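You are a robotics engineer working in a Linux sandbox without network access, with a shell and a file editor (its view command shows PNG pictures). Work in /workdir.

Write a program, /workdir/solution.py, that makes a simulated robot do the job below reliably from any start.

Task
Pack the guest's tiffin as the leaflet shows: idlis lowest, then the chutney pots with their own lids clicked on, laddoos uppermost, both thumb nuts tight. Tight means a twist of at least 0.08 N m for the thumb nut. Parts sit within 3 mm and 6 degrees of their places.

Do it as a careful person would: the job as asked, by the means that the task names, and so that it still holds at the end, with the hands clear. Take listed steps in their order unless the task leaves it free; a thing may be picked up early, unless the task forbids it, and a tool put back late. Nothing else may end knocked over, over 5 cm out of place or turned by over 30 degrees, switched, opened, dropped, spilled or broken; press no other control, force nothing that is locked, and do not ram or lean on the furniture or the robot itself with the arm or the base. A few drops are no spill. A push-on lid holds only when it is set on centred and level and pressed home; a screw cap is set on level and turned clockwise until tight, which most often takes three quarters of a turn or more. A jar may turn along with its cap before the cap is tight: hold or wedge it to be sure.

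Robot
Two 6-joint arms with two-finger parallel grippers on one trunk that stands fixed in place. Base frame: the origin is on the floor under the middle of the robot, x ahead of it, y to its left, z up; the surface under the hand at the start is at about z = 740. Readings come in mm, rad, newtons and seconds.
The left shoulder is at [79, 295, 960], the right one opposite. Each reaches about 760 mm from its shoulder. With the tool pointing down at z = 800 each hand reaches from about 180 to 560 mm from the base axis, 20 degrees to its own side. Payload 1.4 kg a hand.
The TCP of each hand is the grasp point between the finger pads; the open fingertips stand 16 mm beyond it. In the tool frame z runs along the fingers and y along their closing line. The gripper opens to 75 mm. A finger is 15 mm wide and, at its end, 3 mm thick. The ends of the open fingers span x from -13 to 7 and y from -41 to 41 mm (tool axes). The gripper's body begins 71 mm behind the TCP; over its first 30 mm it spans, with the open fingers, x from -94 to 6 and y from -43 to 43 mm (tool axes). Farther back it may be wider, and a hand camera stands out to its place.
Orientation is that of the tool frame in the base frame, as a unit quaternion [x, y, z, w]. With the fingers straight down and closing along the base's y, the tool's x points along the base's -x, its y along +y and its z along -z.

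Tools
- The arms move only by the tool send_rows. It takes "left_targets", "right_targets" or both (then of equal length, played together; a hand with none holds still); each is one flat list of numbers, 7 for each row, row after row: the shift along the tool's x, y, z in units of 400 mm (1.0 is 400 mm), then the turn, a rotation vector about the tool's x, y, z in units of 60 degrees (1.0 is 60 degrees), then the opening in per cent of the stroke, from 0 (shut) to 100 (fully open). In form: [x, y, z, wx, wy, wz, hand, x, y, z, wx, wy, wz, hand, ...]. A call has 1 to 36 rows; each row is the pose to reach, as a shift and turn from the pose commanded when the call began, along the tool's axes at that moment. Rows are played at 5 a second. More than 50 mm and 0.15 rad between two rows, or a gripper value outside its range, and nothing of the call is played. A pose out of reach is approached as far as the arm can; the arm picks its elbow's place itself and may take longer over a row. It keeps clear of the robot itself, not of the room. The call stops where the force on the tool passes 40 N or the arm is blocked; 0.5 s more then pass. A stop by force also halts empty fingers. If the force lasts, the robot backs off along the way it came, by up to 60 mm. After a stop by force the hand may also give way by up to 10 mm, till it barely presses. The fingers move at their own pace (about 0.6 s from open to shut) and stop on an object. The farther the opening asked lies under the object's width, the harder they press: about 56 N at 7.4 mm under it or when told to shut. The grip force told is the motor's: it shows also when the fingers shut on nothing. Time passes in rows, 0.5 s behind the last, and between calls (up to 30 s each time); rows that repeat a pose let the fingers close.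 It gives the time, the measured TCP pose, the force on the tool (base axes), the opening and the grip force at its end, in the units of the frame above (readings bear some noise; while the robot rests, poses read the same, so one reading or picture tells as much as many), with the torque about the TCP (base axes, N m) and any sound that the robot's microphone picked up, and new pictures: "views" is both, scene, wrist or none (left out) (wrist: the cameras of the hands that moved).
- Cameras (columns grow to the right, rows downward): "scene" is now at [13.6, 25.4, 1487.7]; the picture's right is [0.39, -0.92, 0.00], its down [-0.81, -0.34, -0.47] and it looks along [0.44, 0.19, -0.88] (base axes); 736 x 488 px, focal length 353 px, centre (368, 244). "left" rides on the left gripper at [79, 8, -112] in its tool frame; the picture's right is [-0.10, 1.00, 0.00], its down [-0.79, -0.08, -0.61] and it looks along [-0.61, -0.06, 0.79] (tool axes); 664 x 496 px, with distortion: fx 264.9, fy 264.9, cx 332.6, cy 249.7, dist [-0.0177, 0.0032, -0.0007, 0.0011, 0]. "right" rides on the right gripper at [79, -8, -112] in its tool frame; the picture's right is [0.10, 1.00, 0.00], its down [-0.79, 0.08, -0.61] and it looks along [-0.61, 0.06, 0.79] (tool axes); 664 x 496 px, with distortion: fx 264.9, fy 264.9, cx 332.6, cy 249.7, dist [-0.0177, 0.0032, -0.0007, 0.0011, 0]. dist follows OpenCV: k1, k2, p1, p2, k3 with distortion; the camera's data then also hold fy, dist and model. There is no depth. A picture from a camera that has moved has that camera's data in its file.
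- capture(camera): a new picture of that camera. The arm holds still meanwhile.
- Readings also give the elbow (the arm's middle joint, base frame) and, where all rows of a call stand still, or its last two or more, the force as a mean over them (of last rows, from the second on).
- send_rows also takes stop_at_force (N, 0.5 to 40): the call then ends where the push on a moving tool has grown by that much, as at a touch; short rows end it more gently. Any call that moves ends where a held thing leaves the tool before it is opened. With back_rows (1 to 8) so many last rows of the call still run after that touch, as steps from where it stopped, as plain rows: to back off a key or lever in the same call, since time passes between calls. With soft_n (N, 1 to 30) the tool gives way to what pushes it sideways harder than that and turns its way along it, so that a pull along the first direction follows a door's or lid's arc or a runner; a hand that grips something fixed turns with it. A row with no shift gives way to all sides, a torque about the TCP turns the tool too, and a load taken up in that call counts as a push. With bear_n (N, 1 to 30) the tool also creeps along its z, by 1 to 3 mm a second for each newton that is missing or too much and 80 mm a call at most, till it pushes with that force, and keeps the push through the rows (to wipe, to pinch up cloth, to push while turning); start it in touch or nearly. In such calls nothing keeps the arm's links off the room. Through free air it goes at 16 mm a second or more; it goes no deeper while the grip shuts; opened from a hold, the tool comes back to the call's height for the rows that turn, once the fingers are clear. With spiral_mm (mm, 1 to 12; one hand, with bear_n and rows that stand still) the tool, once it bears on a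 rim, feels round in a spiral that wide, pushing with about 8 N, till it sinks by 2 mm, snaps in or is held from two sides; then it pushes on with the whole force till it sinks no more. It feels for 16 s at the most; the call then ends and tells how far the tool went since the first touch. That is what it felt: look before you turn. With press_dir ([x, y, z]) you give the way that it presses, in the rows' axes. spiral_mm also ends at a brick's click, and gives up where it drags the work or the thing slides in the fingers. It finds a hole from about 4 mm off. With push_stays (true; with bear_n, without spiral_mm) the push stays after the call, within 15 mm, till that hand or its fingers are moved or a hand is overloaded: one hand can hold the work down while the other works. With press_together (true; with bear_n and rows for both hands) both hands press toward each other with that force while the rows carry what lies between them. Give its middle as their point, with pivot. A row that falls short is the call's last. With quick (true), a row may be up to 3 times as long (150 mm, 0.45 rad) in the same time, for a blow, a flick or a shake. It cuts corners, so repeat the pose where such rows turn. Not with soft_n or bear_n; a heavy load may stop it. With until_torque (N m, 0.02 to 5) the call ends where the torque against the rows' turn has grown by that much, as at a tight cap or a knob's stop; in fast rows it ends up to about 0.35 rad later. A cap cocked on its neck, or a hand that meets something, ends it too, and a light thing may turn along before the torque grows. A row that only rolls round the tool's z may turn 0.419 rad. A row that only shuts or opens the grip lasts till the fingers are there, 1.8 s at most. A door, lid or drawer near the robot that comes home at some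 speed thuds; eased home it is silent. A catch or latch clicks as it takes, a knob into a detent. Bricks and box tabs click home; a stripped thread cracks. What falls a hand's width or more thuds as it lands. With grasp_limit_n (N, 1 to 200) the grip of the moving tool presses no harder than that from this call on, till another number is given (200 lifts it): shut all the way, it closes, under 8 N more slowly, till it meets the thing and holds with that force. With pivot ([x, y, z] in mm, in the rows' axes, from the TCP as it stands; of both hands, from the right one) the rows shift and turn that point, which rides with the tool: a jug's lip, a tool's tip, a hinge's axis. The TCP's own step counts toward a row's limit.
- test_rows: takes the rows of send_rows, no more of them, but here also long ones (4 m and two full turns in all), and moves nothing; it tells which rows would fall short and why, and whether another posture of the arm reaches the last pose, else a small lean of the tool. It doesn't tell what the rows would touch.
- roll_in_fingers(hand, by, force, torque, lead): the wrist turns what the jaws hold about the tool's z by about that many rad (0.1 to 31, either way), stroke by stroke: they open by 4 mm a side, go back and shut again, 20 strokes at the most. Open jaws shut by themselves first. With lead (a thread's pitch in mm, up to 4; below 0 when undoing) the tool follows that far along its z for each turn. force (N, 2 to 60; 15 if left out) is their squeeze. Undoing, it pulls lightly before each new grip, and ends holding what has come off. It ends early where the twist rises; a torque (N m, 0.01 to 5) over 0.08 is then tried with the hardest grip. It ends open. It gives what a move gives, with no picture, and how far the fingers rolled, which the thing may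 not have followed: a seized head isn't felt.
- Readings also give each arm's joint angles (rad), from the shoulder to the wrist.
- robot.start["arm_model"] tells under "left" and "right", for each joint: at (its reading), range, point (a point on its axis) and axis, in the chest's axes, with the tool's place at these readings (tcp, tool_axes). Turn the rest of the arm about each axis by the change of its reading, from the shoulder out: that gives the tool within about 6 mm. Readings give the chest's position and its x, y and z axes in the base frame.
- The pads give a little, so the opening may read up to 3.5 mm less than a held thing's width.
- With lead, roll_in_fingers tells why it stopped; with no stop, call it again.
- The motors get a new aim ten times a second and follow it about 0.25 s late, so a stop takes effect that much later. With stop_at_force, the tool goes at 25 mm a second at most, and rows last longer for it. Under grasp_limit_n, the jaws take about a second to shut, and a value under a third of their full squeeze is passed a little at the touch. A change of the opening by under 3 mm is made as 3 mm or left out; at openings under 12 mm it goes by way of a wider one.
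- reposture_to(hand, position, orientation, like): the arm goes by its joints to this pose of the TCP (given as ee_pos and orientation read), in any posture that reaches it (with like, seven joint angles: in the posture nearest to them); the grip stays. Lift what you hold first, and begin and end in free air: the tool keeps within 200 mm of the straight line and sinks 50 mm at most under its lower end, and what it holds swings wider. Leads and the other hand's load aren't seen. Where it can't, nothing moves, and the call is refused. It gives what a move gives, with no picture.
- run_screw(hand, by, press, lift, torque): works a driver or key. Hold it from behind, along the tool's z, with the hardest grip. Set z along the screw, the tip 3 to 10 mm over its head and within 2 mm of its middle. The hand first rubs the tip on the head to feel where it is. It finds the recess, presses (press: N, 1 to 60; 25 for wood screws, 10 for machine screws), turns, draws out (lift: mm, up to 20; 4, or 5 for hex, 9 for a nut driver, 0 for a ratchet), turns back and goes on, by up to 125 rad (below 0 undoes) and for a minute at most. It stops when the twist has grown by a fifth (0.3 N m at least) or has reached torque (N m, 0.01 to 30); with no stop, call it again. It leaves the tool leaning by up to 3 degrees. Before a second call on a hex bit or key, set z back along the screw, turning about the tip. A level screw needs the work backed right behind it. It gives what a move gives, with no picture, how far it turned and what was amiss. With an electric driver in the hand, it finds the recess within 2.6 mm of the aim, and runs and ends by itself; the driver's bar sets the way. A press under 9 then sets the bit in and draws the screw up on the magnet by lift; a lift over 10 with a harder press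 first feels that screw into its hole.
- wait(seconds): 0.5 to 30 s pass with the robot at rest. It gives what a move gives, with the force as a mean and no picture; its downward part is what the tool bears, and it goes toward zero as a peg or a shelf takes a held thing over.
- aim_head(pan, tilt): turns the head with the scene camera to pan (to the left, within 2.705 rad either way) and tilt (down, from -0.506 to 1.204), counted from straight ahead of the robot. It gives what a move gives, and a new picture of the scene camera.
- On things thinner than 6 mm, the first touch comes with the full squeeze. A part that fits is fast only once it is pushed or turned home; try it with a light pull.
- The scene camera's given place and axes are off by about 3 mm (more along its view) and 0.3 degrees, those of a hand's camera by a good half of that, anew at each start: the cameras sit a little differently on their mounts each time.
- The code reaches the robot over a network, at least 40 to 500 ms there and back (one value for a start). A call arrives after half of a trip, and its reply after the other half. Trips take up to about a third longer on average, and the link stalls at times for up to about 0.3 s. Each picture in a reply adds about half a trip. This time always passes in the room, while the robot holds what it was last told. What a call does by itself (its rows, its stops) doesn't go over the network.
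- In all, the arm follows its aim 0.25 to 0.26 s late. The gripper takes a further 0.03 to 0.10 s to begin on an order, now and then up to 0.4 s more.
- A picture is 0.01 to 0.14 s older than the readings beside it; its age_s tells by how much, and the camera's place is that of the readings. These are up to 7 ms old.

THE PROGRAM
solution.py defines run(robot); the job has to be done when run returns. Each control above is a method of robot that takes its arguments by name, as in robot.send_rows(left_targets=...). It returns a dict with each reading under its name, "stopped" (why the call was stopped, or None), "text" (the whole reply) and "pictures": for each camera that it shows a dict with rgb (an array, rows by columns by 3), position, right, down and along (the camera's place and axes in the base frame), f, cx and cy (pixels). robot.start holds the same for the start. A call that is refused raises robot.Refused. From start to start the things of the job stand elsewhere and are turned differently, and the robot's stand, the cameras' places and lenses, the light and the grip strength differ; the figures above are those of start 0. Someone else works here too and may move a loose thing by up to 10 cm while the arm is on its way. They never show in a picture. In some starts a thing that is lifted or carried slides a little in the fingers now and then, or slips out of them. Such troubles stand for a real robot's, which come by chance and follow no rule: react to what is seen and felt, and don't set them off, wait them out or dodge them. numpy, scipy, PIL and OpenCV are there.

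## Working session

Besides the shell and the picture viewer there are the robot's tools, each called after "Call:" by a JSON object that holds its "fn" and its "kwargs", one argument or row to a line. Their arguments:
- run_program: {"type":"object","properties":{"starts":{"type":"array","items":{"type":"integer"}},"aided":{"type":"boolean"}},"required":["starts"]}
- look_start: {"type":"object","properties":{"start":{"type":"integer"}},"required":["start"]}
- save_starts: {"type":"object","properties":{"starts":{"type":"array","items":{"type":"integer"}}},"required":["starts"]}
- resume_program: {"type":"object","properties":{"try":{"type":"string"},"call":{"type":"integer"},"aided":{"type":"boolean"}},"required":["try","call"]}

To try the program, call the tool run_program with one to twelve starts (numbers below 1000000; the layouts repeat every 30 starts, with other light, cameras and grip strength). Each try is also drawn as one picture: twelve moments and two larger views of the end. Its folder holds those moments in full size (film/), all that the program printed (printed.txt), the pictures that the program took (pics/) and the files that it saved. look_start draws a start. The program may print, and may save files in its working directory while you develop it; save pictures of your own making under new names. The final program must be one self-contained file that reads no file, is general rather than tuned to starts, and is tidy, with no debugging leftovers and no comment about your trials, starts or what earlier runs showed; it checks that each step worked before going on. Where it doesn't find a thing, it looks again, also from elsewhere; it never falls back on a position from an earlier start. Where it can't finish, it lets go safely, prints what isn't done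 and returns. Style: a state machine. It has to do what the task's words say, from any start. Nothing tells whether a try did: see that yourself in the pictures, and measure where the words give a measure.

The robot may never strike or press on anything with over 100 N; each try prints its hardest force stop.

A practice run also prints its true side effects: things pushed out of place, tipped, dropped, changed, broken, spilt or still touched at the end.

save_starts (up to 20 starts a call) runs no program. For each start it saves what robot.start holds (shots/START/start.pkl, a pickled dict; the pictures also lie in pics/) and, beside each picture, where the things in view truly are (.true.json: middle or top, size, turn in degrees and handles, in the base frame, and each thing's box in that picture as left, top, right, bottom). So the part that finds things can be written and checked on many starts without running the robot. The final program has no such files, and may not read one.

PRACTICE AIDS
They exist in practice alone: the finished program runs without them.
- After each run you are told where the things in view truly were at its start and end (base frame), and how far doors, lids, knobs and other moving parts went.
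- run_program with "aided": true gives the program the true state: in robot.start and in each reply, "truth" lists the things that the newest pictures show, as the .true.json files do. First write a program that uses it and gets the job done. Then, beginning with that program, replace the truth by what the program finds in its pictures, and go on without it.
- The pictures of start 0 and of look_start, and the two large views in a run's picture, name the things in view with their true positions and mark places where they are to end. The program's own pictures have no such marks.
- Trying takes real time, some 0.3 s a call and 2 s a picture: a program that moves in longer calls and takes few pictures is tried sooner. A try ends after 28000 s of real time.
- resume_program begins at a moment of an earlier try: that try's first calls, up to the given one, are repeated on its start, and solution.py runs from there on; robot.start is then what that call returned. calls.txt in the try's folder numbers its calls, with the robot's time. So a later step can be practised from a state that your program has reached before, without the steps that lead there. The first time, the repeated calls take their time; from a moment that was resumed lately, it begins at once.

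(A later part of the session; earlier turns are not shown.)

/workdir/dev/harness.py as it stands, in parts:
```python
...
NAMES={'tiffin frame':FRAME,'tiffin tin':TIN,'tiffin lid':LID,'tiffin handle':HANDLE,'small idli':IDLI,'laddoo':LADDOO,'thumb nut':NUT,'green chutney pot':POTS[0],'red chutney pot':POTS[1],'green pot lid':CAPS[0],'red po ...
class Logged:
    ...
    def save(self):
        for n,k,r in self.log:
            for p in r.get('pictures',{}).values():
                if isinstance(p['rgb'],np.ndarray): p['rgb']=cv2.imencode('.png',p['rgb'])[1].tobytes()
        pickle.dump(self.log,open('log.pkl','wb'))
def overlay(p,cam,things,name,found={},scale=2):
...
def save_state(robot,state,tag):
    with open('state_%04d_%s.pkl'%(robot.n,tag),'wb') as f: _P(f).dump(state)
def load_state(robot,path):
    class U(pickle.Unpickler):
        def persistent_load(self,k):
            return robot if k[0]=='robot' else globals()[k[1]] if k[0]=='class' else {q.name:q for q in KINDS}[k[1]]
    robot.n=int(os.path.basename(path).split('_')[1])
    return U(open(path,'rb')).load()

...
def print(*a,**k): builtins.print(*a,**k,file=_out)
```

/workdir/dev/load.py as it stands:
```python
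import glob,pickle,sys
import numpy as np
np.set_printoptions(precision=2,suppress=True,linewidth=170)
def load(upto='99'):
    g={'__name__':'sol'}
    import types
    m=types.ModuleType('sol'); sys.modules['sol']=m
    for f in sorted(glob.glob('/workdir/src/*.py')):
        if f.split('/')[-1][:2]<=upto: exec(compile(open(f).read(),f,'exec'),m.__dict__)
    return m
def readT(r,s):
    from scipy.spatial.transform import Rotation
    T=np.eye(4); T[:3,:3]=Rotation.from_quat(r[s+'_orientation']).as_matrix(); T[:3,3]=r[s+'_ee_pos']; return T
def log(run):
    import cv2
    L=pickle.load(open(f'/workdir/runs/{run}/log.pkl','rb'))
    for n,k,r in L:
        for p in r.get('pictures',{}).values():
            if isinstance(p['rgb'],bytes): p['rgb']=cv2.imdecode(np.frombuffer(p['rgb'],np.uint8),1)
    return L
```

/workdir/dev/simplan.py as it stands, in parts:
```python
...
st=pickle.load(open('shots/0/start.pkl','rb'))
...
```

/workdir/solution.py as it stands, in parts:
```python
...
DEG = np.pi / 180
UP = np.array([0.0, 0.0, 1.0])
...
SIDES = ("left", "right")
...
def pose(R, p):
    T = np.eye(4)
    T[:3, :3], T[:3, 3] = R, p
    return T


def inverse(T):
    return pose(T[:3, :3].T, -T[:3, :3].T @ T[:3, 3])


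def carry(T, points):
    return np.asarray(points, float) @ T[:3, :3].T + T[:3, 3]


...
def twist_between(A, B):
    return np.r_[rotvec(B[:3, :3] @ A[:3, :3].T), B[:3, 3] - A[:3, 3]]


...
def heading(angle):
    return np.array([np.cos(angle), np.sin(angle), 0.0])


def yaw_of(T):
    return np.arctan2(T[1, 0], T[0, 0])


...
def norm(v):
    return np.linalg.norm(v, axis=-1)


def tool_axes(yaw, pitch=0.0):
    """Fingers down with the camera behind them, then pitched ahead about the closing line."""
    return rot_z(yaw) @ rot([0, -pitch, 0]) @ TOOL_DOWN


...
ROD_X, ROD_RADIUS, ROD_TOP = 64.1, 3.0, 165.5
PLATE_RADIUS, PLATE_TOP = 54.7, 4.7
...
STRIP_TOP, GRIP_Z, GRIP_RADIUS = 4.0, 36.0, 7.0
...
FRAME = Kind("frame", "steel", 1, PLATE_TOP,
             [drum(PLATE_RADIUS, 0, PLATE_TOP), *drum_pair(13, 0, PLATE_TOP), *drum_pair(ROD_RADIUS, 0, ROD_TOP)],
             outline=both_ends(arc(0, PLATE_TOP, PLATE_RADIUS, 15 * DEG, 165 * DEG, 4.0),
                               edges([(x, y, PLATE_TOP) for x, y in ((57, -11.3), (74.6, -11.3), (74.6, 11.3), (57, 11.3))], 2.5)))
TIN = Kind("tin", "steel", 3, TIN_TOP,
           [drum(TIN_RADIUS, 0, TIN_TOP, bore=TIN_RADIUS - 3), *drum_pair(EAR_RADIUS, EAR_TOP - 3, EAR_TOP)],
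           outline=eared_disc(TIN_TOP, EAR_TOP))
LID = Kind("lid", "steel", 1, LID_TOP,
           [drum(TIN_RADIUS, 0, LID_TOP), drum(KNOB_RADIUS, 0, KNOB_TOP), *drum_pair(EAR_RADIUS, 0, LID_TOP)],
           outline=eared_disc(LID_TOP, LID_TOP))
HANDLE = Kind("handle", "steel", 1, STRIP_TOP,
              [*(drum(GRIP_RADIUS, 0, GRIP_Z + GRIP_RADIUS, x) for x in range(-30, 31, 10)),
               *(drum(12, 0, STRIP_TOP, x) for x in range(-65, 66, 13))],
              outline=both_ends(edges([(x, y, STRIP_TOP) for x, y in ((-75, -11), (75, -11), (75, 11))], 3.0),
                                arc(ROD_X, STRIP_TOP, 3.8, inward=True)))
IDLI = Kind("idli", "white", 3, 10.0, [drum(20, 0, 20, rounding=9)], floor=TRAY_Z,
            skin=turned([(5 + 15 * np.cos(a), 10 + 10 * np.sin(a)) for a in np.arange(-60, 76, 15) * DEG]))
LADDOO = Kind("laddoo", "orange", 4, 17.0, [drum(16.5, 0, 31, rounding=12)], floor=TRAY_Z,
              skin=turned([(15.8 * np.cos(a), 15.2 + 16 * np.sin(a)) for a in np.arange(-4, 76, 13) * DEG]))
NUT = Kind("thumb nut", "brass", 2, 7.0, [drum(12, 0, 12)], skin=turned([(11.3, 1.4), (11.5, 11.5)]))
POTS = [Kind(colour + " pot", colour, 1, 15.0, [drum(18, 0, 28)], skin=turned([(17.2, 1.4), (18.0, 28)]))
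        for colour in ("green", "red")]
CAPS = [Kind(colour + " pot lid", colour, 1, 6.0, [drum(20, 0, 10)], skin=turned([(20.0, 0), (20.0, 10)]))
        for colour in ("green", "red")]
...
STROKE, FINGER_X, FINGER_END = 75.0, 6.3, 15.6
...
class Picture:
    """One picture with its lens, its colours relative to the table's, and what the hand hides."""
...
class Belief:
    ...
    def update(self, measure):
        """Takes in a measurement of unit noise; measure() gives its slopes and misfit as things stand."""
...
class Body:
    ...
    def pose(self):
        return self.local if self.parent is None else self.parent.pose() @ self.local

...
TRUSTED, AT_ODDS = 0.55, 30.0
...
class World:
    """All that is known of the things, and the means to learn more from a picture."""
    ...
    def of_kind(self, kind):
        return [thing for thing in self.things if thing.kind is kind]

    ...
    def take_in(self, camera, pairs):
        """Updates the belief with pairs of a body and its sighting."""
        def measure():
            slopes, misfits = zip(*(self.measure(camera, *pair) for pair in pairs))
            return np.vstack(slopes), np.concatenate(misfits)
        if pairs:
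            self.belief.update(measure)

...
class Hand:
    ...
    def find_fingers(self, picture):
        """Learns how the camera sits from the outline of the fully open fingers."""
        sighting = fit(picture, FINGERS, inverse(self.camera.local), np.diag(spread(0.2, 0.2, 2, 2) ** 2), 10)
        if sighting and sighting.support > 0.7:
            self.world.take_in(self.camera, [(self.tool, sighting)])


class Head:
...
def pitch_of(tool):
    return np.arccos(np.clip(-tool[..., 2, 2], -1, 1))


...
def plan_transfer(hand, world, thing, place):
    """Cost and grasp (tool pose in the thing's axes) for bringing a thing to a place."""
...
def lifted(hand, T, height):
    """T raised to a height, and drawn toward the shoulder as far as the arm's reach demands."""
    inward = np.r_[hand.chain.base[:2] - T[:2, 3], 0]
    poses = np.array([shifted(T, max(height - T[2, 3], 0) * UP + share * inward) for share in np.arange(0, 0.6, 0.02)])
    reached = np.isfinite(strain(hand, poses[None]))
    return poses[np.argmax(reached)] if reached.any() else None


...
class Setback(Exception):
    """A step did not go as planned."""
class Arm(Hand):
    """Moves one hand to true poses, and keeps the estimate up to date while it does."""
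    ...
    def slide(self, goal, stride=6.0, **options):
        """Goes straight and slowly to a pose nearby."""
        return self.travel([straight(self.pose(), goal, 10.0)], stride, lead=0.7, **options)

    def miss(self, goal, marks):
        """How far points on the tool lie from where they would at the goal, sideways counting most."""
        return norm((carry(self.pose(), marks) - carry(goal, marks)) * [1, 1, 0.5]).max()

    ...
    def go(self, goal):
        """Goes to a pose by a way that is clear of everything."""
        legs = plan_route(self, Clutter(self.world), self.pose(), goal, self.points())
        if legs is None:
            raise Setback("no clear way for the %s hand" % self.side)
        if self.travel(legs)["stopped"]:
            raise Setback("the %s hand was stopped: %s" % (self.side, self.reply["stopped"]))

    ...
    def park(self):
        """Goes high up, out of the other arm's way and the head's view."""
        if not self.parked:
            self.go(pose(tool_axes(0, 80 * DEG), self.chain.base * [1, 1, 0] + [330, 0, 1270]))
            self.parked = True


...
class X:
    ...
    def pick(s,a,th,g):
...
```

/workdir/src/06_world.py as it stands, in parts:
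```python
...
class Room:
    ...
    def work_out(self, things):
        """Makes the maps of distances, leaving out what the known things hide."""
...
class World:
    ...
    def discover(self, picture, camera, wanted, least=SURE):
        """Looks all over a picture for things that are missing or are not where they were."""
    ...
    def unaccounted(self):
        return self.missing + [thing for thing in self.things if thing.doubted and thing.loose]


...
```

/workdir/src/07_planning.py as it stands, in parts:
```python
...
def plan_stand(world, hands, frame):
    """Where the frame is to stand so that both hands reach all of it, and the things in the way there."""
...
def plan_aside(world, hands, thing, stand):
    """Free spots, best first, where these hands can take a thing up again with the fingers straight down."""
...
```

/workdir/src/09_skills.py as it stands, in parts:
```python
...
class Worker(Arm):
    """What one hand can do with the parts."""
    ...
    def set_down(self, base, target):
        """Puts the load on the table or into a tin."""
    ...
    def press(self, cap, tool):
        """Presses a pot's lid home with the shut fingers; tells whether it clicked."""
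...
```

```bash
cd /workdir && cat > src/10_job.py <<'EOF'
# ------------------------------------------------------------------ the job

TIN_FLOOR, TIN_PITCH, LID_SEAT, HANDLE_SEAT, CAP_SEAT = 2.5, 44.0, 43.0, 7.2, 24.0
IDLI_RING, POT_RING, LADDOO_RING = 26.0, 23.0, 26.5


@dataclass(eq=False)
class Step:
    """One picture of the leaflet: a part goes to `place`, in the axes of the part that `base` brought."""
    kind: Kind
    base: "Step" = None
    place: np.ndarray = None
    thing: Thing = None
    done: bool = False
    setbacks: int = 0

    def target(self):
        return self.place if self.base is None else self.base.thing.pose() @ self.place


def leaflet():
    steps = [Step(FRAME)]

    def add(kind, base, z, radius=0.0, degrees=0):
        steps.append(Step(kind, base, pose(np.eye(3), radius * heading(degrees * DEG) + z * UP)))
        return steps[-1]

    tin = add(TIN, steps[0], PLATE_TOP)
    for degrees in (90, 210, 330):
        add(IDLI, tin, TIN_FLOOR, IDLI_RING, degrees)
    tin = add(TIN, tin, TIN_PITCH)
    pots = [add(kind, tin, TIN_FLOOR, POT_RING, degrees) for kind, degrees in zip(POTS, (90, 270))]
    for kind, pot in zip(CAPS, pots):
        add(kind, pot, CAP_SEAT)
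    tin = add(TIN, tin, TIN_PITCH)
    for degrees in (45, 135, 225, 315):
        add(LADDOO, tin, TIN_FLOOR, LADDOO_RING, degrees)
    handle = add(HANDLE, add(LID, tin, LID_SEAT), HANDLE_SEAT)
    for degrees in (0, 180):
        add(NUT, handle, STRIP_TOP, ROD_X, degrees)
    return steps


@dataclass
class Move:
    """Bringing one thing to a step's place, or else to a spot on the table."""
    arm: Worker
    thing: Thing
    grasp: np.ndarray
    spot: np.ndarray = None


HEAD_VIEWS = ((0.55, 0.95), (-0.15, 1.0))
# x, y, yaw and pitch (degrees) from which each hand looks over its side of the table.
OVERVIEWS = {"left": ((400, 330, 0, 12), (380, 420, 25, 16), (330, 300, 75, 8), (330, 250, -80, 8), (400, 60, -35, 24)),
             "right": ((400, -200, 10, 12), (340, -260, -70, 8), (330, -200, 95, 8), (400, -20, 35, 24), (300, -80, 20, 0))}


class Job:
    """The state machine.  Each state is a method that does its work and returns the next state."""

    def __init__(self, robot):
        self.robot, self.world = robot, World()
        self.arms = [Worker(robot, self.world, side) for side in SIDES]
        self.head = Head(self.world)
        self.steps = leaflet()
        self.move = None

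    @property
    def step(self):
        return next((step for step in self.steps if not step.done), None)

    @property
    def frame(self):
        return self.steps[0].thing

    def run(self, state):
        while state is not None:
            try:
                state = state()
            except Setback as setback:
                print("Setback:", setback)
                state = self.recover

    def use(self, arm):
        for other in self.arms:
            if other is not arm:
                other.park()
        return arm

    def look_from_head(self, least=SURE):
        self.use(None)
        for pan, tilt in HEAD_VIEWS:
            picture = self.head.picture(self.robot.aim_head(pan=pan, tilt=tilt))
            self.world.follow(picture, self.head.camera)
            self.world.discover(picture, self.head.camera, self.world.unaccounted(), least)
            yield picture

    def look_from_hand(self, arm, least=SURE):
        for x, y, yaw, pitch in OVERVIEWS[arm.side]:
            self.use(arm).go(pose(tool_axes(yaw * DEG, pitch * DEG), [x, y, 960]))
            yield arm.look(least)

    # -------------------------------------------------------------- states

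    def survey(self):
        """Finds the parts and the room, and calibrates both hands against them."""
        for arm in self.arms:
            arm.find_fingers(Picture(self.robot.start["pictures"][arm.side]))
        for picture in self.look_from_head():
            self.world.room.take_in(picture, self.head.camera.pose())
        self.world.room.work_out(self.world.things)
        for arm in self.arms[::-1]:
            list(self.look_from_hand(arm))
        self.world.room.work_out(self.world.things)
        return self.choose

    def search(self):
        """Looks again, and from elsewhere, for what is missing."""
        for least in (SURE, TRUSTED):
            for _ in itertools.chain(self.look_from_head(least), *(self.look_from_hand(arm, least) for arm in self.arms)):
                if not self.world.unaccounted():
                    return self.choose
        return self.choose if self.supply() else self.finish

    def supply(self):
        """The things that could serve the present step."""
        if self.step.thing is not None:
            return [self.step.thing]
        return [thing for thing in self.world.of_kind(self.step.kind) if thing.loose]

    def choose(self):
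        """Plans the next move."""
        step = self.step
        if step is None or step.setbacks > 5:
            return self.finish
        if not self.supply():
            return self.search
        if step.kind is FRAME:
            step.thing = self.supply()[0]
            step.place, in_the_way = plan_stand(self.world, self.arms, step.thing)
            if in_the_way:
                return self.put_aside(in_the_way[0])
            if np.allclose(step.place, step.thing.pose()):
                step.done = True
                return self.choose
        plans = [(*plan_transfer(arm, self.world, thing, step.target()), arm, thing)
                 for thing in self.supply() for arm in self.arms]
        cost, grasp, arm, thing = min(plans, key=lambda plan: plan[0] + 0.5 * plan[2].parked)
        if grasp is None:
            return self.put_aside(self.supply()[0])
        self.move = Move(arm, thing, grasp)
        return self.fetch

    def put_aside(self, thing):
        """Plans to bring a thing to a free spot, in reach of both hands if it can be."""
        for hands in (self.arms, self.arms[:1], self.arms[1:]):
            for spot in plan_aside(self.world, hands, thing, self.steps[0].place):
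                cost, grasp, arm = min(((*plan_transfer(arm, self.world, thing, spot), arm) for arm in self.arms),
                                       key=lambda plan: plan[0])
                if grasp is not None:
                    self.move = Move(arm, thing, grasp, spot)
                    return self.fetch
        raise Setback("neither hand can take the %s" % thing.kind.name)

    def fetch(self):
        move = self.move
        self.use(move.arm).pick(move.thing, move.grasp)
        if move.spot is not None:
            return self.set_aside
        return self.thread if self.step.kind in HOLES_AT else self.screw if self.step.kind is NUT else self.put_in

    def set_aside(self):
        self.move.arm.set_down(None, lambda: self.move.spot)
        self.move.arm.look()
        return self.choose

    def put_in(self):
        step = self.step
        self.move.arm.set_down(step.base and step.base.thing, step.target)
        step.thing = self.move.thing
        return self.click_on if step.kind in CAPS else self.check

    def thread(self):
        step = self.step
        self.move.arm.thread(self.frame, step.base.thing, step.target)
        step.thing = self.move.thing
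        return self.check

    def click_on(self):
        arm, cap = self.move.arm, self.move.thing
        arm.look()
        R = tool_axes(np.arctan2(-arm.pose()[1, 0], -arm.pose()[0, 0]), 10 * DEG)
        arm.press(cap, inverse(cap.pose()) @ pose(R, carry(cap.pose(), cap.kind.height * UP) - R @ [1, 0, FINGER_END]))
        return self.check

    def screw(self):
        return self.finish

    def check(self):
        arm = self.move.arm
        arm.look()
        arm.slide(lifted(arm, arm.pose(), carry(self.step.target(), self.step.kind.height * UP)[2] + 70), 14)
        arm.look()
        self.step.done = True
        return self.choose

    def recover(self):
        self.step.setbacks += 1
        arm = self.move and self.move.arm
        if arm and arm.load:
            return self.finish
        if arm:
            arm.set_fingers(arm.width + 6)
            arm.slide(lifted(arm, arm.pose(), arm.pose()[2, 3] + 70), 14)
            arm.look()
        return self.search if self.world.unaccounted() else self.choose

    def finish(self):
        for step in self.steps:
            if not step.done:
                print("Not done:", step.kind.name)


def run(robot):
    job = Job(robot)
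    job.run(job.survey)
EOF
cat > dev/hooks.py <<'EOF'
# ---- dev hooks: overlays on each look, truth comparisons, saved states
DEV=dict(robot=None,job=None,tag='')
_follow=World.follow
def follow(self,picture,camera,*a,**k):
    f=_follow(self,picture,camera,*a,**k); DEV['last']=(picture,camera,f); return f
World.follow=follow
def cmp(th):
    c=carry(th.pose(),[0,0,th.kind.height/2]); T=[t for t in DEV['robot'].truth if NAMES.get(t['name']) is th.kind]
    if not T: return ''
    t=min(T,key=lambda t:norm(c-t['centre']))
    return '' if norm(c-t['centre'])>30 else ' | truth %s yaw %d tilt %d z %s'%(np.array(t['centre']),t['yaw'],t['tilt'],t['foot_top_z'])
_look=Arm.look
def look(self,*a,**k):
    before=self.load.local if self.load else None
    f=_look(self,*a,**k); p,cam,_=DEV['last']; n=self.robot.n
    overlay(p,cam,self.world.things,'o_%04d_%s.jpg'%(n,DEV['tag']),f)
    job=DEV['job']; th=self.load or (job.move.thing if job.move else None); o=''
    if th:
        o=' %s %s %s'%(th.kind.name,'%.2f/%.2f'%(f[th].support,f[th].seen) if th in f else 'UNSEEN',show(th.pose()))+cmp(th)
        if self.load: t=twist_between(before,th.local); o+=' inhand '+str(np.r_[t[:3]/DEG,t[3:]].round(1))
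    d=[t.kind.name for t in self.world.things if t.doubted and t.loose]
    print('  #%d look %d%s'%(n,len(f),o),*(['doubted',d] if d else []))
    return f
Arm.look=look
_settle=Arm.settle
def settle(self,goal,marks,*a,**k):
    m=self.miss(goal,marks); n=self.robot.n; r=_settle(self,goal,marks,*a,**k); print('    settle %.1f -> %.1f (%d)'%(m,r,self.robot.n-n)); return r
Arm.settle=settle
_sf=Arm.set_fingers
def set_fingers(self,opening,*a,**k):
    r=_sf(self,opening,*a,**k); print('    #%d fingers %.1f -> %.1f  F %.1f'%(self.robot.n,opening,self.width,r[self.side+'_grip_force'])); return r
Arm.set_fingers=set_fingers
def dev_run(robot,job,state,stop=lambda job,name:False):
    DEV.update(robot=robot,job=job)
    try:
        while state is not None:
            name=state.__name__; st=job.step; k=job.steps.index(st) if st else 99; DEV['tag']='%d%s'%(k,name); t0=time.process_time()
            if stop(job,name): break
            if name in ('choose','screw','tighten','click_on'): save_state(robot,job,DEV['tag'])
            print('#%d == %s step %d %s'%(robot.n,name,k,st and st.kind.name))
            try: state=state()
            except Setback as e: print('   SETBACK',e); state=job.recover
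            if name=='choose' and job.move and state==job.fetch: m=job.move; print('   plan',m.arm.side,m.thing.kind.name,show(m.thing.pose()),'pitch %.0f'%(pitch_of(m.grasp)/DEG),'to',show(m.spot if m.spot is not None else job.step.target()),'%.1fs'%(time.process_time()-t0))
            if name=='check' and st.base: print('   RESULT',st.kind.name,show(st.thing.local),'off',twist_between(st.place,st.thing.local)[3:].round(1))
    except Exception:
        print(traceback.format_exc())
    finally:
        robot.save()
def resume(robot,path):
    robot=Logged(robot); job=load_state(robot,path)
    return robot,job
def run(robot):
    robot=Logged(robot); job=Job(robot); dev_run(robot,job,job.survey)
EOF
cat > dev/mk.sh <<'EOF'
#!/bin/bash
# mk.sh extra...: solution.py = src modules + harness + hooks + extra
cd /workdir; cat src/*.py dev/harness.py dev/hooks.py "$@" > solution.py; python3 -m py_compile solution.py
EOF
cat > dev/dry.py <<'EOF'
# dry planning of whole job from a survey log
import sys,time; sys.path.insert(0,'/workdir/dev')
from load import *; import load as LD; sol=LD.load(); from sol import *
def show(T): return '%s yaw %.0f'%(np.round(T[:3,3]),yaw_of(T)/DEG)
class R: pass
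def surveyed(run):
    L=log(run); r=R(); r.start=L[0][2]; job=Job(r); w=job.world
    for i in (3,4):
        p=job.head.picture(L[i][2]); w.follow(p,job.head.camera); w.discover(p,job.head.camera,w.unaccounted(),0.55); w.room.take_in(p,job.head.camera.pose())
    w.room.work_out(w.things); return job
def dry(job):
    for n in range(40):
        t=time.time(); st=job.step
        if st is None: break
        try: s=job.choose()
        except Setback as e: print('SETBACK',st.kind.name,e); break
        if s!=job.fetch: print(st.kind.name,s.__name__); continue
        m=job.move; T=m.spot if m.spot is not None else st.target()
        c=plan_transfer(m.arm,job.world,m.thing,T)[0]
        print(' %s%s %s p%.0f c%.1f %.0fs'%('ASIDE ' if m.spot is not None else '',m.thing.kind.name,m.arm.side[0],pitch_of(m.grasp)/DEG,c,time.time()-t),show(T) if m.spot is not None or st.base is None else '',end=';')
        if m.spot is not None or st.base is None: m.thing.local=T
        else: m.thing.parent=st.base.thing; m.thing.local=st.place
        if m.spot is None: st.thing=m.thing; st.done=True
    print()
if __name__=='__main__':
    for run in sys.argv[1:]: print(run); dry(surveyed(run))
EOF
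export OMP_NUM_THREADS=1; (python3 dev/dry.py 009_start0 009_start2 009_start7 > /tmp/a.txt 2>&1 &  python3 dev/dry.py 009_start14 009_start21 009_start28 > /tmp/b.txt 2>&1; wait); cat /tmp/a.txt /tmp/b.txt
```

```text
009_start0
 ASIDE red pot lid r p0 c0.9 1s [ 355. -165.  740.] yaw 0; ASIDE handle l p0 c0.3 1s [310. 225. 740.] yaw 45; frame l p0 c0.1 0s [310.  20. 740.] yaw 75; tin l p16 c1.6 5s ; idli r p0 c5.4 28s ; idli r p0 c8.6 17s ; idli l p39 c14.3 8s ; tin l p16 c1.5 4s ; green pot r p0 c1.5 4s ; red pot r p0 c1.9 4s ; green pot lid l p0 c2.7 5s ; red pot lid r p0 c2.7 6s ; tin l p16 c1.5 2s ; laddoo l p0 c3.4 29s ; laddoo l p45 c7.0 14s ; laddoo l p45 c7.0 12s ; laddoo r p32 c15.0 4s ; lid l p32 c5.5 1s ; handle l p8 c1.0 0s ; thumb nut l p0 c3.6 7s ; thumb nut l p16 c3.7 3s ;
009_start2
 frame l p0 c0.1 0s [440. 160. 740.] yaw 150; tin l p16 c1.6 5s ; idli l p0 c5.4 31s ; idli l p39 c14.3 11s ; idli l p39 c22.0 5s ; tin l p16 c1.5 2s ; green pot l p0 c1.4 3s ; red pot l p39 c3.0 2s ; green pot lid l p0 c2.7 4s ; red pot lid l p0 c5.6 2s ; tin l p16 c1.5 1s ; laddoo l p0 c3.6 25s ; laddoo l p45 c7.0 12s ; laddoo l p45 c7.0 11s ; laddoo l p24 c15.1 4s ; lid l p24 c5.5 1s ; ASIDE handle r p0 c1.1 0s [310. -30. 740.] yaw 90; handle l p8 c1.0 0s ; thumb nut l p8 c3.6 3s ; thumb nut l p39 c5.4 1s ;
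009_start7
 frame l p8 c0.5 0s [430.  70. 740.] yaw 120; tin l p16 c1.6 3s ; idli l p45 c20.9 9s ; idli r p32 c23.2 3s ; idli r p39 c14.3 2s ; tin l p16 c1.5 2s ; green pot l p16 c4.2 3s ; red pot r p39 c3.0 1s ; green pot lid r p24 c4.7 2s ; red pot lid l p0 c3.0 4s ; tin l p16 c1.5 1s ; laddoo l p24 c12.5 16s ; laddoo l p45 c7.0 8s ; laddoo r p45 c7.0 6s ; laddoo r p39 c19.0 2s ; lid l p39 c5.9 0s ; handle l p16 c1.4 0s ; thumb nut l p16 c4.1 7s ; thumb nut l p24 c4.8 3s ;
009_start14
 frame l p8 c0.5 0s [390.   0. 740.] yaw 90; tin l p16 c1.6 4s ; idli r p0 c8.5 24s ; idli l p39 c14.3 10s ; idli r p39 c14.3 6s ; tin l p16 c1.5 4s ; green pot l p16 c4.8 2s ; red pot r p39 c3.0 2s ; green pot lid r p8 c3.0 5s ; red pot lid r p16 c3.4 3s ; tin l p16 c1.5 1s ; laddoo r p45 c4.5 20s ; laddoo l p45 c7.0 17s ; laddoo r p45 c7.0 12s ; laddoo r p32 c15.0 4s ;SETBACK lid neither hand can take the lid

009_start21
 frame l p16 c0.9 0s [450.  40. 740.] yaw 90; tin l p16 c1.6 4s ; idli r p45 c20.9 17s ; idli l p39 c14.3 5s ; idli r p39 c14.3 3s ; tin l p24 c1.9 2s ; green pot r p24 c8.1 2s ; red pot r p39 c3.0 2s ; green pot lid l p8 c3.2 4s ; red pot lid l p24 c3.8 4s ; tin l p8 c2.9 1s ; laddoo r p45 c7.3 15s ; laddoo l p45 c7.0 13s ; laddoo l p45 c7.0 6s ; laddoo r p39 c19.0 2s ; lid l p16 c4.7 1s ; handle l p24 c1.8 0s ; thumb nut l p16 c4.2 8s ; thumb nut r p24 c4.7 2s ;
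009_start28
 ASIDE thumb nut r p0 c1.0 1s [ 310. -150.  740.] yaw 0; frame r p24 c1.3 0s [370.  10. 740.] yaw 135; tin l p16 c1.6 5s ; idli r p0 c7.1 25s ; idli r p39 c14.3 9s ; idli r p39 c14.3 6s ; tin l p16 c1.5 3s ; green pot r p8 c2.2 2s ; red pot r p39 c3.0 3s ; green pot lid r p8 c3.0 3s ; red pot lid r p16 c3.4 3s ; tin l p16 c1.5 2s ; laddoo r p0 c5.2 19s ; laddoo l p45 c7.0 11s ; laddoo r p45 c7.0 7s ; laddoo r p32 c15.0 4s ; lid l p39 c6.0 0s ; handle l p8 c1.2 0s ; thumb nut l p8 c3.6 8s ; thumb nut l p24 c4.3 5s ;
```

```bash
cd /workdir && wc -l src/*.py dev/*.py
```

```text
   180 src/01_geometry.py
   152 src/03_shapes.py
   308 src/04_vision.py
   171 src/05_belief.py
   297 src/06_world.py
   275 src/07_planning.py
   121 src/08_arm.py
   170 src/09_skills.py
   227 src/10_job.py
    44 dev/ba.py
    53 dev/cal1.py
    31 dev/cal2.py
    33 dev/cal3.py
    27 dev/colours.py
    27 dev/det1.py
    26 dev/dry.py
    37 dev/e1.py
    33 dev/e2.py
    41 dev/e3.py
    45 dev/e4.py
    36 dev/e5.py
    48 dev/e6.py
    32 dev/e7.py
    45 dev/explib.py
    13 dev/fr1.py
    80 dev/gp.py
    25 dev/gp_data.py
    51 dev/harness.py
    53 dev/hooks.py
    69 dev/kin.py
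    20 dev/load.py
    10 dev/lp.py
     7 dev/mo.py
    12 dev/mont.py
    21 dev/plot.py
    17 dev/pnp.py
    31 dev/rep2.py
    46 dev/replay.py
    24 dev/simplan.py
    21 dev/stiff.py
     8 dev/truth.py
   109 dev/x1.py
  3076 total
```

```bash
cd /workdir && cat src/01_geometry.py src/03_shapes.py
```

```text
"""Packs a three-tier tiffin carrier in the order of its leaflet.

The program is a state machine (see Job).  Every picture refines one estimate of
where the parts are and of how far the soft arms lie from their readings; every
move is planned against that estimate, and every step is checked before the next.
Lengths are in mm and angles in rad, in the robot's base frame.
"""
import functools
import itertools
from dataclasses import dataclass, field

import cv2
import numpy as np
from scipy.spatial.transform import Rotation

# ------------------------------------------------------------------ geometry

DEG = np.pi / 180
UP = np.array([0.0, 0.0, 1.0])
TOOL_DOWN = np.diag([-1.0, 1.0, -1.0])
SIDES = ("left", "right")
TABLE_Z = 740.0


def skew(v):
    return np.array([[0, -v[2], v[1]], [v[2], 0, -v[0]], [-v[1], v[0], 0.0]])


def rot(v):
    return cv2.Rodrigues(np.asarray(v, float))[0]


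def rotvec(R):
    return Rotation.from_matrix(R).as_rotvec()


def rot_z(angle):
    c, s = np.cos(angle), np.sin(angle)
    return np.array([[c, -s, 0], [s, c, 0], [0, 0, 1.0]])


def pose(R, p):
    T = np.eye(4)
    T[:3, :3], T[:3, 3] = R, p
    return T


def inverse(T):
    return pose(T[:3, :3].T, -T[:3, :3].T @ T[:3, 3])


def carry(T, points):
    return np.asarray(points, float) @ T[:3, :3].T + T[:3, 3]


def shifted(T, shift):
    return pose(T[:3, :3], T[:3, 3] + shift)


def nudged(T, twist):
    """T turned about its own origin by twist[:3] and shifted by twist[3:], in the outer axes."""
    return pose(rot(twist[:3]) @ T[:3, :3], T[:3, 3] + twist[3:])


def twist_between(A, B):
    return np.r_[rotvec(B[:3, :3] @ A[:3, :3].T), B[:3, 3] - A[:3, 3]]


def blend(A, B, share):
    return nudged(A, share * twist_between(A, B))


def wrap(angle, period=2 * np.pi):
    return (angle + period / 2) % period - period / 2


def heading(angle):
    return np.array([np.cos(angle), np.sin(angle), 0.0])


def yaw_of(T):
    return np.arctan2(T[1, 0], T[0, 0])


def tilt_of(T):
    return np.arccos(np.clip(T[2, 2], -1, 1))


def norm(v):
    return np.linalg.norm(v, axis=-1)


def tool_axes(yaw, pitch=0.0):
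    """Fingers down with the camera behind them, then pitched ahead about the closing line."""
    return rot_z(yaw) @ rot([0, -pitch, 0]) @ TOOL_DOWN


def lever(arm):
    """Carries a twist over to a point at the end of a rigid arm."""
    A = np.eye(6)
    A[3:, :3] = -skew(arm)
    return A


def in_axes(T):
    """Turns a twist given in the axes of T into the outer axes."""
    return np.kron(np.eye(2), T[:3, :3])


class Chain:
    """Kinematics of one arm: a swivel, three parallel hinges and a wrist of two crossing axes."""

    MOVING = [0, 1, 3, 4, 5, 6]

    def __init__(self, start, side):
        model = start["arm_model"][side]
        chest = pose(np.array(start["chest axes"], float).T, start["chest position"])
        self.at = np.array(model["at"])[self.MOVING]
        self.limits = np.array(model["range"])[self.MOVING]
        self.points = carry(chest, np.array(model["point"])[self.MOVING])
        axes = np.array(model["axis"])[self.MOVING] @ chest[:3, :3].T
        self.axes = axes / norm(axes)[:, None]
        R = Rotation.from_matrix(np.array(model["tool_axes"]).T).as_matrix()
        self.tool = chest @ pose(R, model["tcp"])
        self.base = self.points[0]
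        self.wrist = self.points[5] + self.axes[5] * (self.axes[5] @ (self.points[4] - self.points[5]))

    def frames(self, q):
        """The tool's pose, and a point on each joint's axis with its direction."""
        R, p = np.eye(3), np.zeros(3)
        points, axes = np.empty((6, 3)), np.empty((6, 3))
        for j, turn in enumerate(q - self.at):
            points[j], axes[j] = R @ self.points[j] + p, R @ self.axes[j]
            R = R @ rot(self.axes[j] * turn)
            p = points[j] - R @ self.points[j]
        return pose(R, p) @ self.tool, points, axes

    def forward(self, q):
        return self.frames(q)[0]

    def angles(self, poses):
        """Swivel, shoulder, elbow, pitch, sweep and roll for tool poses, counted from arbitrary zeros."""
        moved = poses @ inverse(self.tool)
        R = moved[..., :3, :3]
        wrist = R @ self.wrist + moved[..., :3, 3] - self.base
        spindle, mark = R @ self.axes[5], R @ self.axes[4]
        swivel = np.arctan2(wrist[..., 1], wrist[..., 0])
        out = np.stack([np.cos(swivel), np.sin(swivel), 0 * swivel], axis=-1)
        across = np.cross(UP, out)
        sweep = np.cross(across, spindle)
        sweep /= norm(sweep)[..., None] + 1e-9

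        def flat(v, along):
            return np.sum(v * along, axis=-1) + 1j * v[..., 2]

        rest = np.cross(self.axes[1], UP)
        shoulder, elbow, hinge, end, pointer = flat(np.array(
            [*(self.points[1:4] - self.base), self.wrist - self.base, self.axes[4]]), rest)
        pitch = flat(sweep, out) / pointer
        span = flat(wrist, out) - pitch * (end - hinge) - shoulder
        upper, lower = abs(elbow - shoulder), abs(hinge - elbow)
        with np.errstate(invalid="ignore"):
            bend = np.arccos((abs(span) ** 2 - upper ** 2 - lower ** 2) / (2 * upper * lower))
        lift = np.angle(span) + np.arctan2(lower * np.sin(bend), upper + lower * np.cos(bend))
        roll = np.arctan2(np.sum(np.cross(sweep, mark) * spindle, axis=-1), np.sum(sweep * mark, axis=-1))
        return np.stack([swivel * self.axes[0, 2], -lift, bend, lift - bend - np.angle(pitch),
                         np.arccos(np.clip(np.sum(across * spindle, axis=-1), -1, 1)), roll], axis=-1)

    def solve(self, poses):
        """Joint angles for any array of tool poses; not a number where the arm is too short."""
        middle = self.limits.mean(axis=1)
        return middle + wrap(self.angles(poses) - self.angles(self.tool) + self.at - middle)

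    def leeway(self, q):
        """How far joint angles stay from the ends of their ranges and from a stretched elbow."""
        room = np.minimum(q - self.limits[:, 0], self.limits[:, 1] - q).min(axis=-1)
        bend = q[..., 2] - self.at[2] + self.angles(self.tool)[2]
        return np.nan_to_num(np.minimum(room, (bend - 0.25) / 2), nan=-1.0)


# ------------------------------------------------------------------ the parts
# A part's origin is the middle of its foot; its x axis runs through its holes.

ROD_X, ROD_RADIUS, ROD_TOP = 64.1, 3.0, 165.5
PLATE_RADIUS, PLATE_TOP = 54.7, 4.7
TIN_RADIUS, TIN_TOP, EAR_TOP = 52.3, 45.9, 37.5
EAR_RADIUS, HOLE_RADIUS = 9.4, 4.1
LID_TOP, KNOB_RADIUS, KNOB_TOP = 7.2, 11.0, 25.0
STRIP_TOP, GRIP_Z, GRIP_RADIUS = 4.0, 36.0, 7.0
TRAY_Z = TABLE_Z + 4.0


def arc(x, z, radius, start=0.0, stop=2 * np.pi, spacing=2.0, inward=False):
    """Points, outward normals and tangents (three columns each) of a level arc about (x, 0, z)."""
    count = max(3, int(abs(stop - start) * radius / spacing))
    angles = start + (stop - start) * (np.arange(count) + 0.5) / count
    out = np.c_[np.cos(angles), np.sin(angles), np.zeros(count)]
    return np.c_[out * radius + [x, 0, z], -out if inward else out, np.cross(UP, out)]


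def edges(corners, spacing, facing=UP):
    """The same for straight edges that have the part on their left when seen from `facing`."""
    rows = []
    for a, b in itertools.pairwise(np.array(corners, float)):
        count, along = max(2, int(norm(b - a) / spacing)), (b - a) / norm(b - a)
        points = a + np.outer((np.arange(count) + 0.5) / count, b - a)
        rows.append(np.c_[points, np.tile(np.r_[np.cross(along, facing), along], (count, 1))])
    return np.vstack(rows)


def both_ends(*pieces):
    half = np.vstack(pieces)
    return np.vstack([half, half * np.tile([-1, -1, 1], 3)])


def eared_disc(z, ear_z):
    return both_ends(arc(0, z, TIN_RADIUS, 13 * DEG, 167 * DEG, 4.0),
                     arc(ROD_X, ear_z, EAR_RADIUS, -110 * DEG, 110 * DEG),
                     arc(ROD_X, ear_z, HOLE_RADIUS, inward=True))


def turned(profile):
    """Points all over a solid of revolution, from (radius, height) pairs."""
    return np.vstack([arc(0, z, radius, spacing=radius / 8)[:, :3] for radius, z in profile])


def drum(radius, low, high, x=0.0, bore=-1e3, rounding=0.0):
    """An upright solid, hollow from `bore` in, of which the parts' bulk is made up."""
    return x, bore, radius, low, high, rounding


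def drum_pair(radius, low, high, x=ROD_X):
    return [drum(radius, low, high, x), drum(radius, low, high, -x)]


def skin_of(drums, margin=0.0):
    """Points all over the walls of such solids."""
    return np.vstack([arc(x, z, radius + margin, spacing=min(8.0, radius))[:, :3] for x, _, radius, low, high, _ in drums
                      for z in np.linspace(low, high, 2 + int((high - low) / 12))])


@dataclass(eq=False)
class Kind:
    name: str
    colour: str
    count: int = 1
    face: float = 0.0             # height at which its outline is looked for
    drums: list = None
    outline: np.ndarray = None    # flat parts: the top face's edge
    skin: np.ndarray = None       # round parts: points of the surface
    floor: float = TABLE_Z        # where its foot lies at first

    @property
    def radius(self):
        return max(abs(x) + radius for x, _, radius, *_ in self.drums)

    @property
    def height(self):
        return max(high for *_, high, _ in self.drums)

    def bulk(self):
        return skin_of(self.drums)


FRAME = Kind("frame", "steel", 1, PLATE_TOP,
             [drum(PLATE_RADIUS, 0, PLATE_TOP), *drum_pair(13, 0, PLATE_TOP), *drum_pair(ROD_RADIUS, 0, ROD_TOP)],
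             outline=both_ends(arc(0, PLATE_TOP, PLATE_RADIUS, 15 * DEG, 165 * DEG, 4.0),
                               edges([(x, y, PLATE_TOP) for x, y in ((57, -11.3), (74.6, -11.3), (74.6, 11.3), (57, 11.3))], 2.5)))
TIN = Kind("tin", "steel", 3, TIN_TOP,
           [drum(TIN_RADIUS, 0, TIN_TOP, bore=TIN_RADIUS - 3), *drum_pair(EAR_RADIUS, EAR_TOP - 3, EAR_TOP)],
           outline=eared_disc(TIN_TOP, EAR_TOP))
LID = Kind("lid", "steel", 1, LID_TOP,
           [drum(TIN_RADIUS, 0, LID_TOP), drum(KNOB_RADIUS, 0, KNOB_TOP), *drum_pair(EAR_RADIUS, 0, LID_TOP)],
           outline=eared_disc(LID_TOP, LID_TOP))
HANDLE = Kind("handle", "steel", 1, STRIP_TOP,
              [*(drum(GRIP_RADIUS, 0, GRIP_Z + GRIP_RADIUS, x) for x in range(-30, 31, 10)),
               *(drum(12, 0, STRIP_TOP, x) for x in range(-65, 66, 13))],
              outline=both_ends(edges([(x, y, STRIP_TOP) for x, y in ((-75, -11), (75, -11), (75, 11))], 3.0),
                                arc(ROD_X, STRIP_TOP, 3.8, inward=True)))
IDLI = Kind("idli", "white", 3, 10.0, [drum(20, 0, 20, rounding=9)], floor=TRAY_Z,
            skin=turned([(5 + 15 * np.cos(a), 10 + 10 * np.sin(a)) for a in np.arange(-60, 76, 15) * DEG]))
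LADDOO = Kind("laddoo", "orange", 4, 17.0, [drum(16.5, 0, 31, rounding=12)], floor=TRAY_Z,
              skin=turned([(15.8 * np.cos(a), 15.2 + 16 * np.sin(a)) for a in np.arange(-4, 76, 13) * DEG]))
NUT = Kind("thumb nut", "brass", 2, 7.0, [drum(12, 0, 12)], skin=turned([(11.3, 1.4), (11.5, 11.5)]))
POTS = [Kind(name, colour, 1, 15.0, [drum(18, 0, 28)], skin=turned([(17.2, 1.4), (18.0, 28)]))
        for name, colour in (("green pot", "olive"), ("red pot", "salmon"))]
CAPS = [Kind(colour + " pot lid", colour, 1, 6.0, [drum(20, 0, 10)], skin=turned([(20.0, 0), (20.0, 10)]))
        for colour in ("green", "red")]
KINDS = [FRAME, TIN, LID, HANDLE, IDLI, LADDOO, NUT, *POTS, *CAPS]

# ------------------------------------------------------------------ the hand (tool axes)

STROKE, FINGER_X, FINGER_END = 75.0, 6.3, 15.6
GRIPPER_MIDDLE = np.array([-35.0, 0.0, -100.0])
# Sections through a finger: z, x of its back edge, thickness.
FINGER = np.array([[FINGER_END, -4.7, 2.6], [0, -19, 5.5], [-11, -29, 7.6], [-20, -37.5, 11],
                   [-36, -54, 17], [-47, -90, 22], [-62, -92, 22]])
# Boxes of the gripper's body, its motor, the wrist, the camera and its stalk: low and high corner.
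HAND_BOXES = np.array([[[-94, -43, -101], [6, 43, -62]], [[-74, -30, -160], [-14, 30, -101]],
                       [[-84, -40, -280], [2, 40, -160]], [[62, -23, -130], [98, 23, -94]],
                       [[-14, -14, -124], [62, 14, -108]]], float)
# The outline that the wrist camera sees of a fully open finger.
FINGER_OUTLINE = edges([(-37.5, 38.7, -20.7), (-28.6, 38.1, -10.6), (-19.1, 37.5, 0.1), (-12.1, 37.3, 7.3),
                        (-4.7, 37.3, 15.5), (5.6, 37.3, 15.5), (6.3, 39.8, 15.6), (6.1, 41.3, 8.3),
                        (6.1, 42.8, -0.1), (6.2, 44.8, -11.2), (6.4, 48.3, -20.5)], 2.5, np.array([-0.6, 0.25, 0.76]))
FINGERS = Kind("fingers", "dark", outline=np.vstack([FINGER_OUTLINE, FINGER_OUTLINE * np.tile([1, -1, 1], 3)]))


def finger_section(z, width):
    """Corners of the cut at z through the finger on the +y side."""
    back, thickness = (np.interp(-z, -FINGER[:, 0], column) for column in FINGER.T[1:])
    return np.array([[back, width / 2, z], [FINGER_X, width / 2, z],
                     [FINGER_X, width / 2 + thickness, z], [back, width / 2 + thickness, z]])


def along_loop(corners, spacing):
    return edges([*corners, corners[0]], spacing)[:, :3]


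@functools.cache
def hand_points(width):
    """Points all over the hand, closest together at the fingertips."""
    cuts = [finger_section(z, width) for z in (FINGER_END, 11, 6, 0, -6, -12, -19, -26, -33, -40, -47, -55)]
    finger = np.vstack([*cuts, *(along_loop(cut, 8.0) for cut in cuts)])
    points = [finger, finger * [1, -1, 1]]
    for (low, high), spacing in zip(HAND_BOXES, (9, 12, 25, 9, 10)):
        grid = np.stack(np.meshgrid(*(np.linspace(a, b, int((b - a) / spacing) + 2) for a, b in zip(low, high))), -1)
        points.append(grid[np.any((grid == low) | (grid == high), axis=-1)])
    return np.vstack(points)
```

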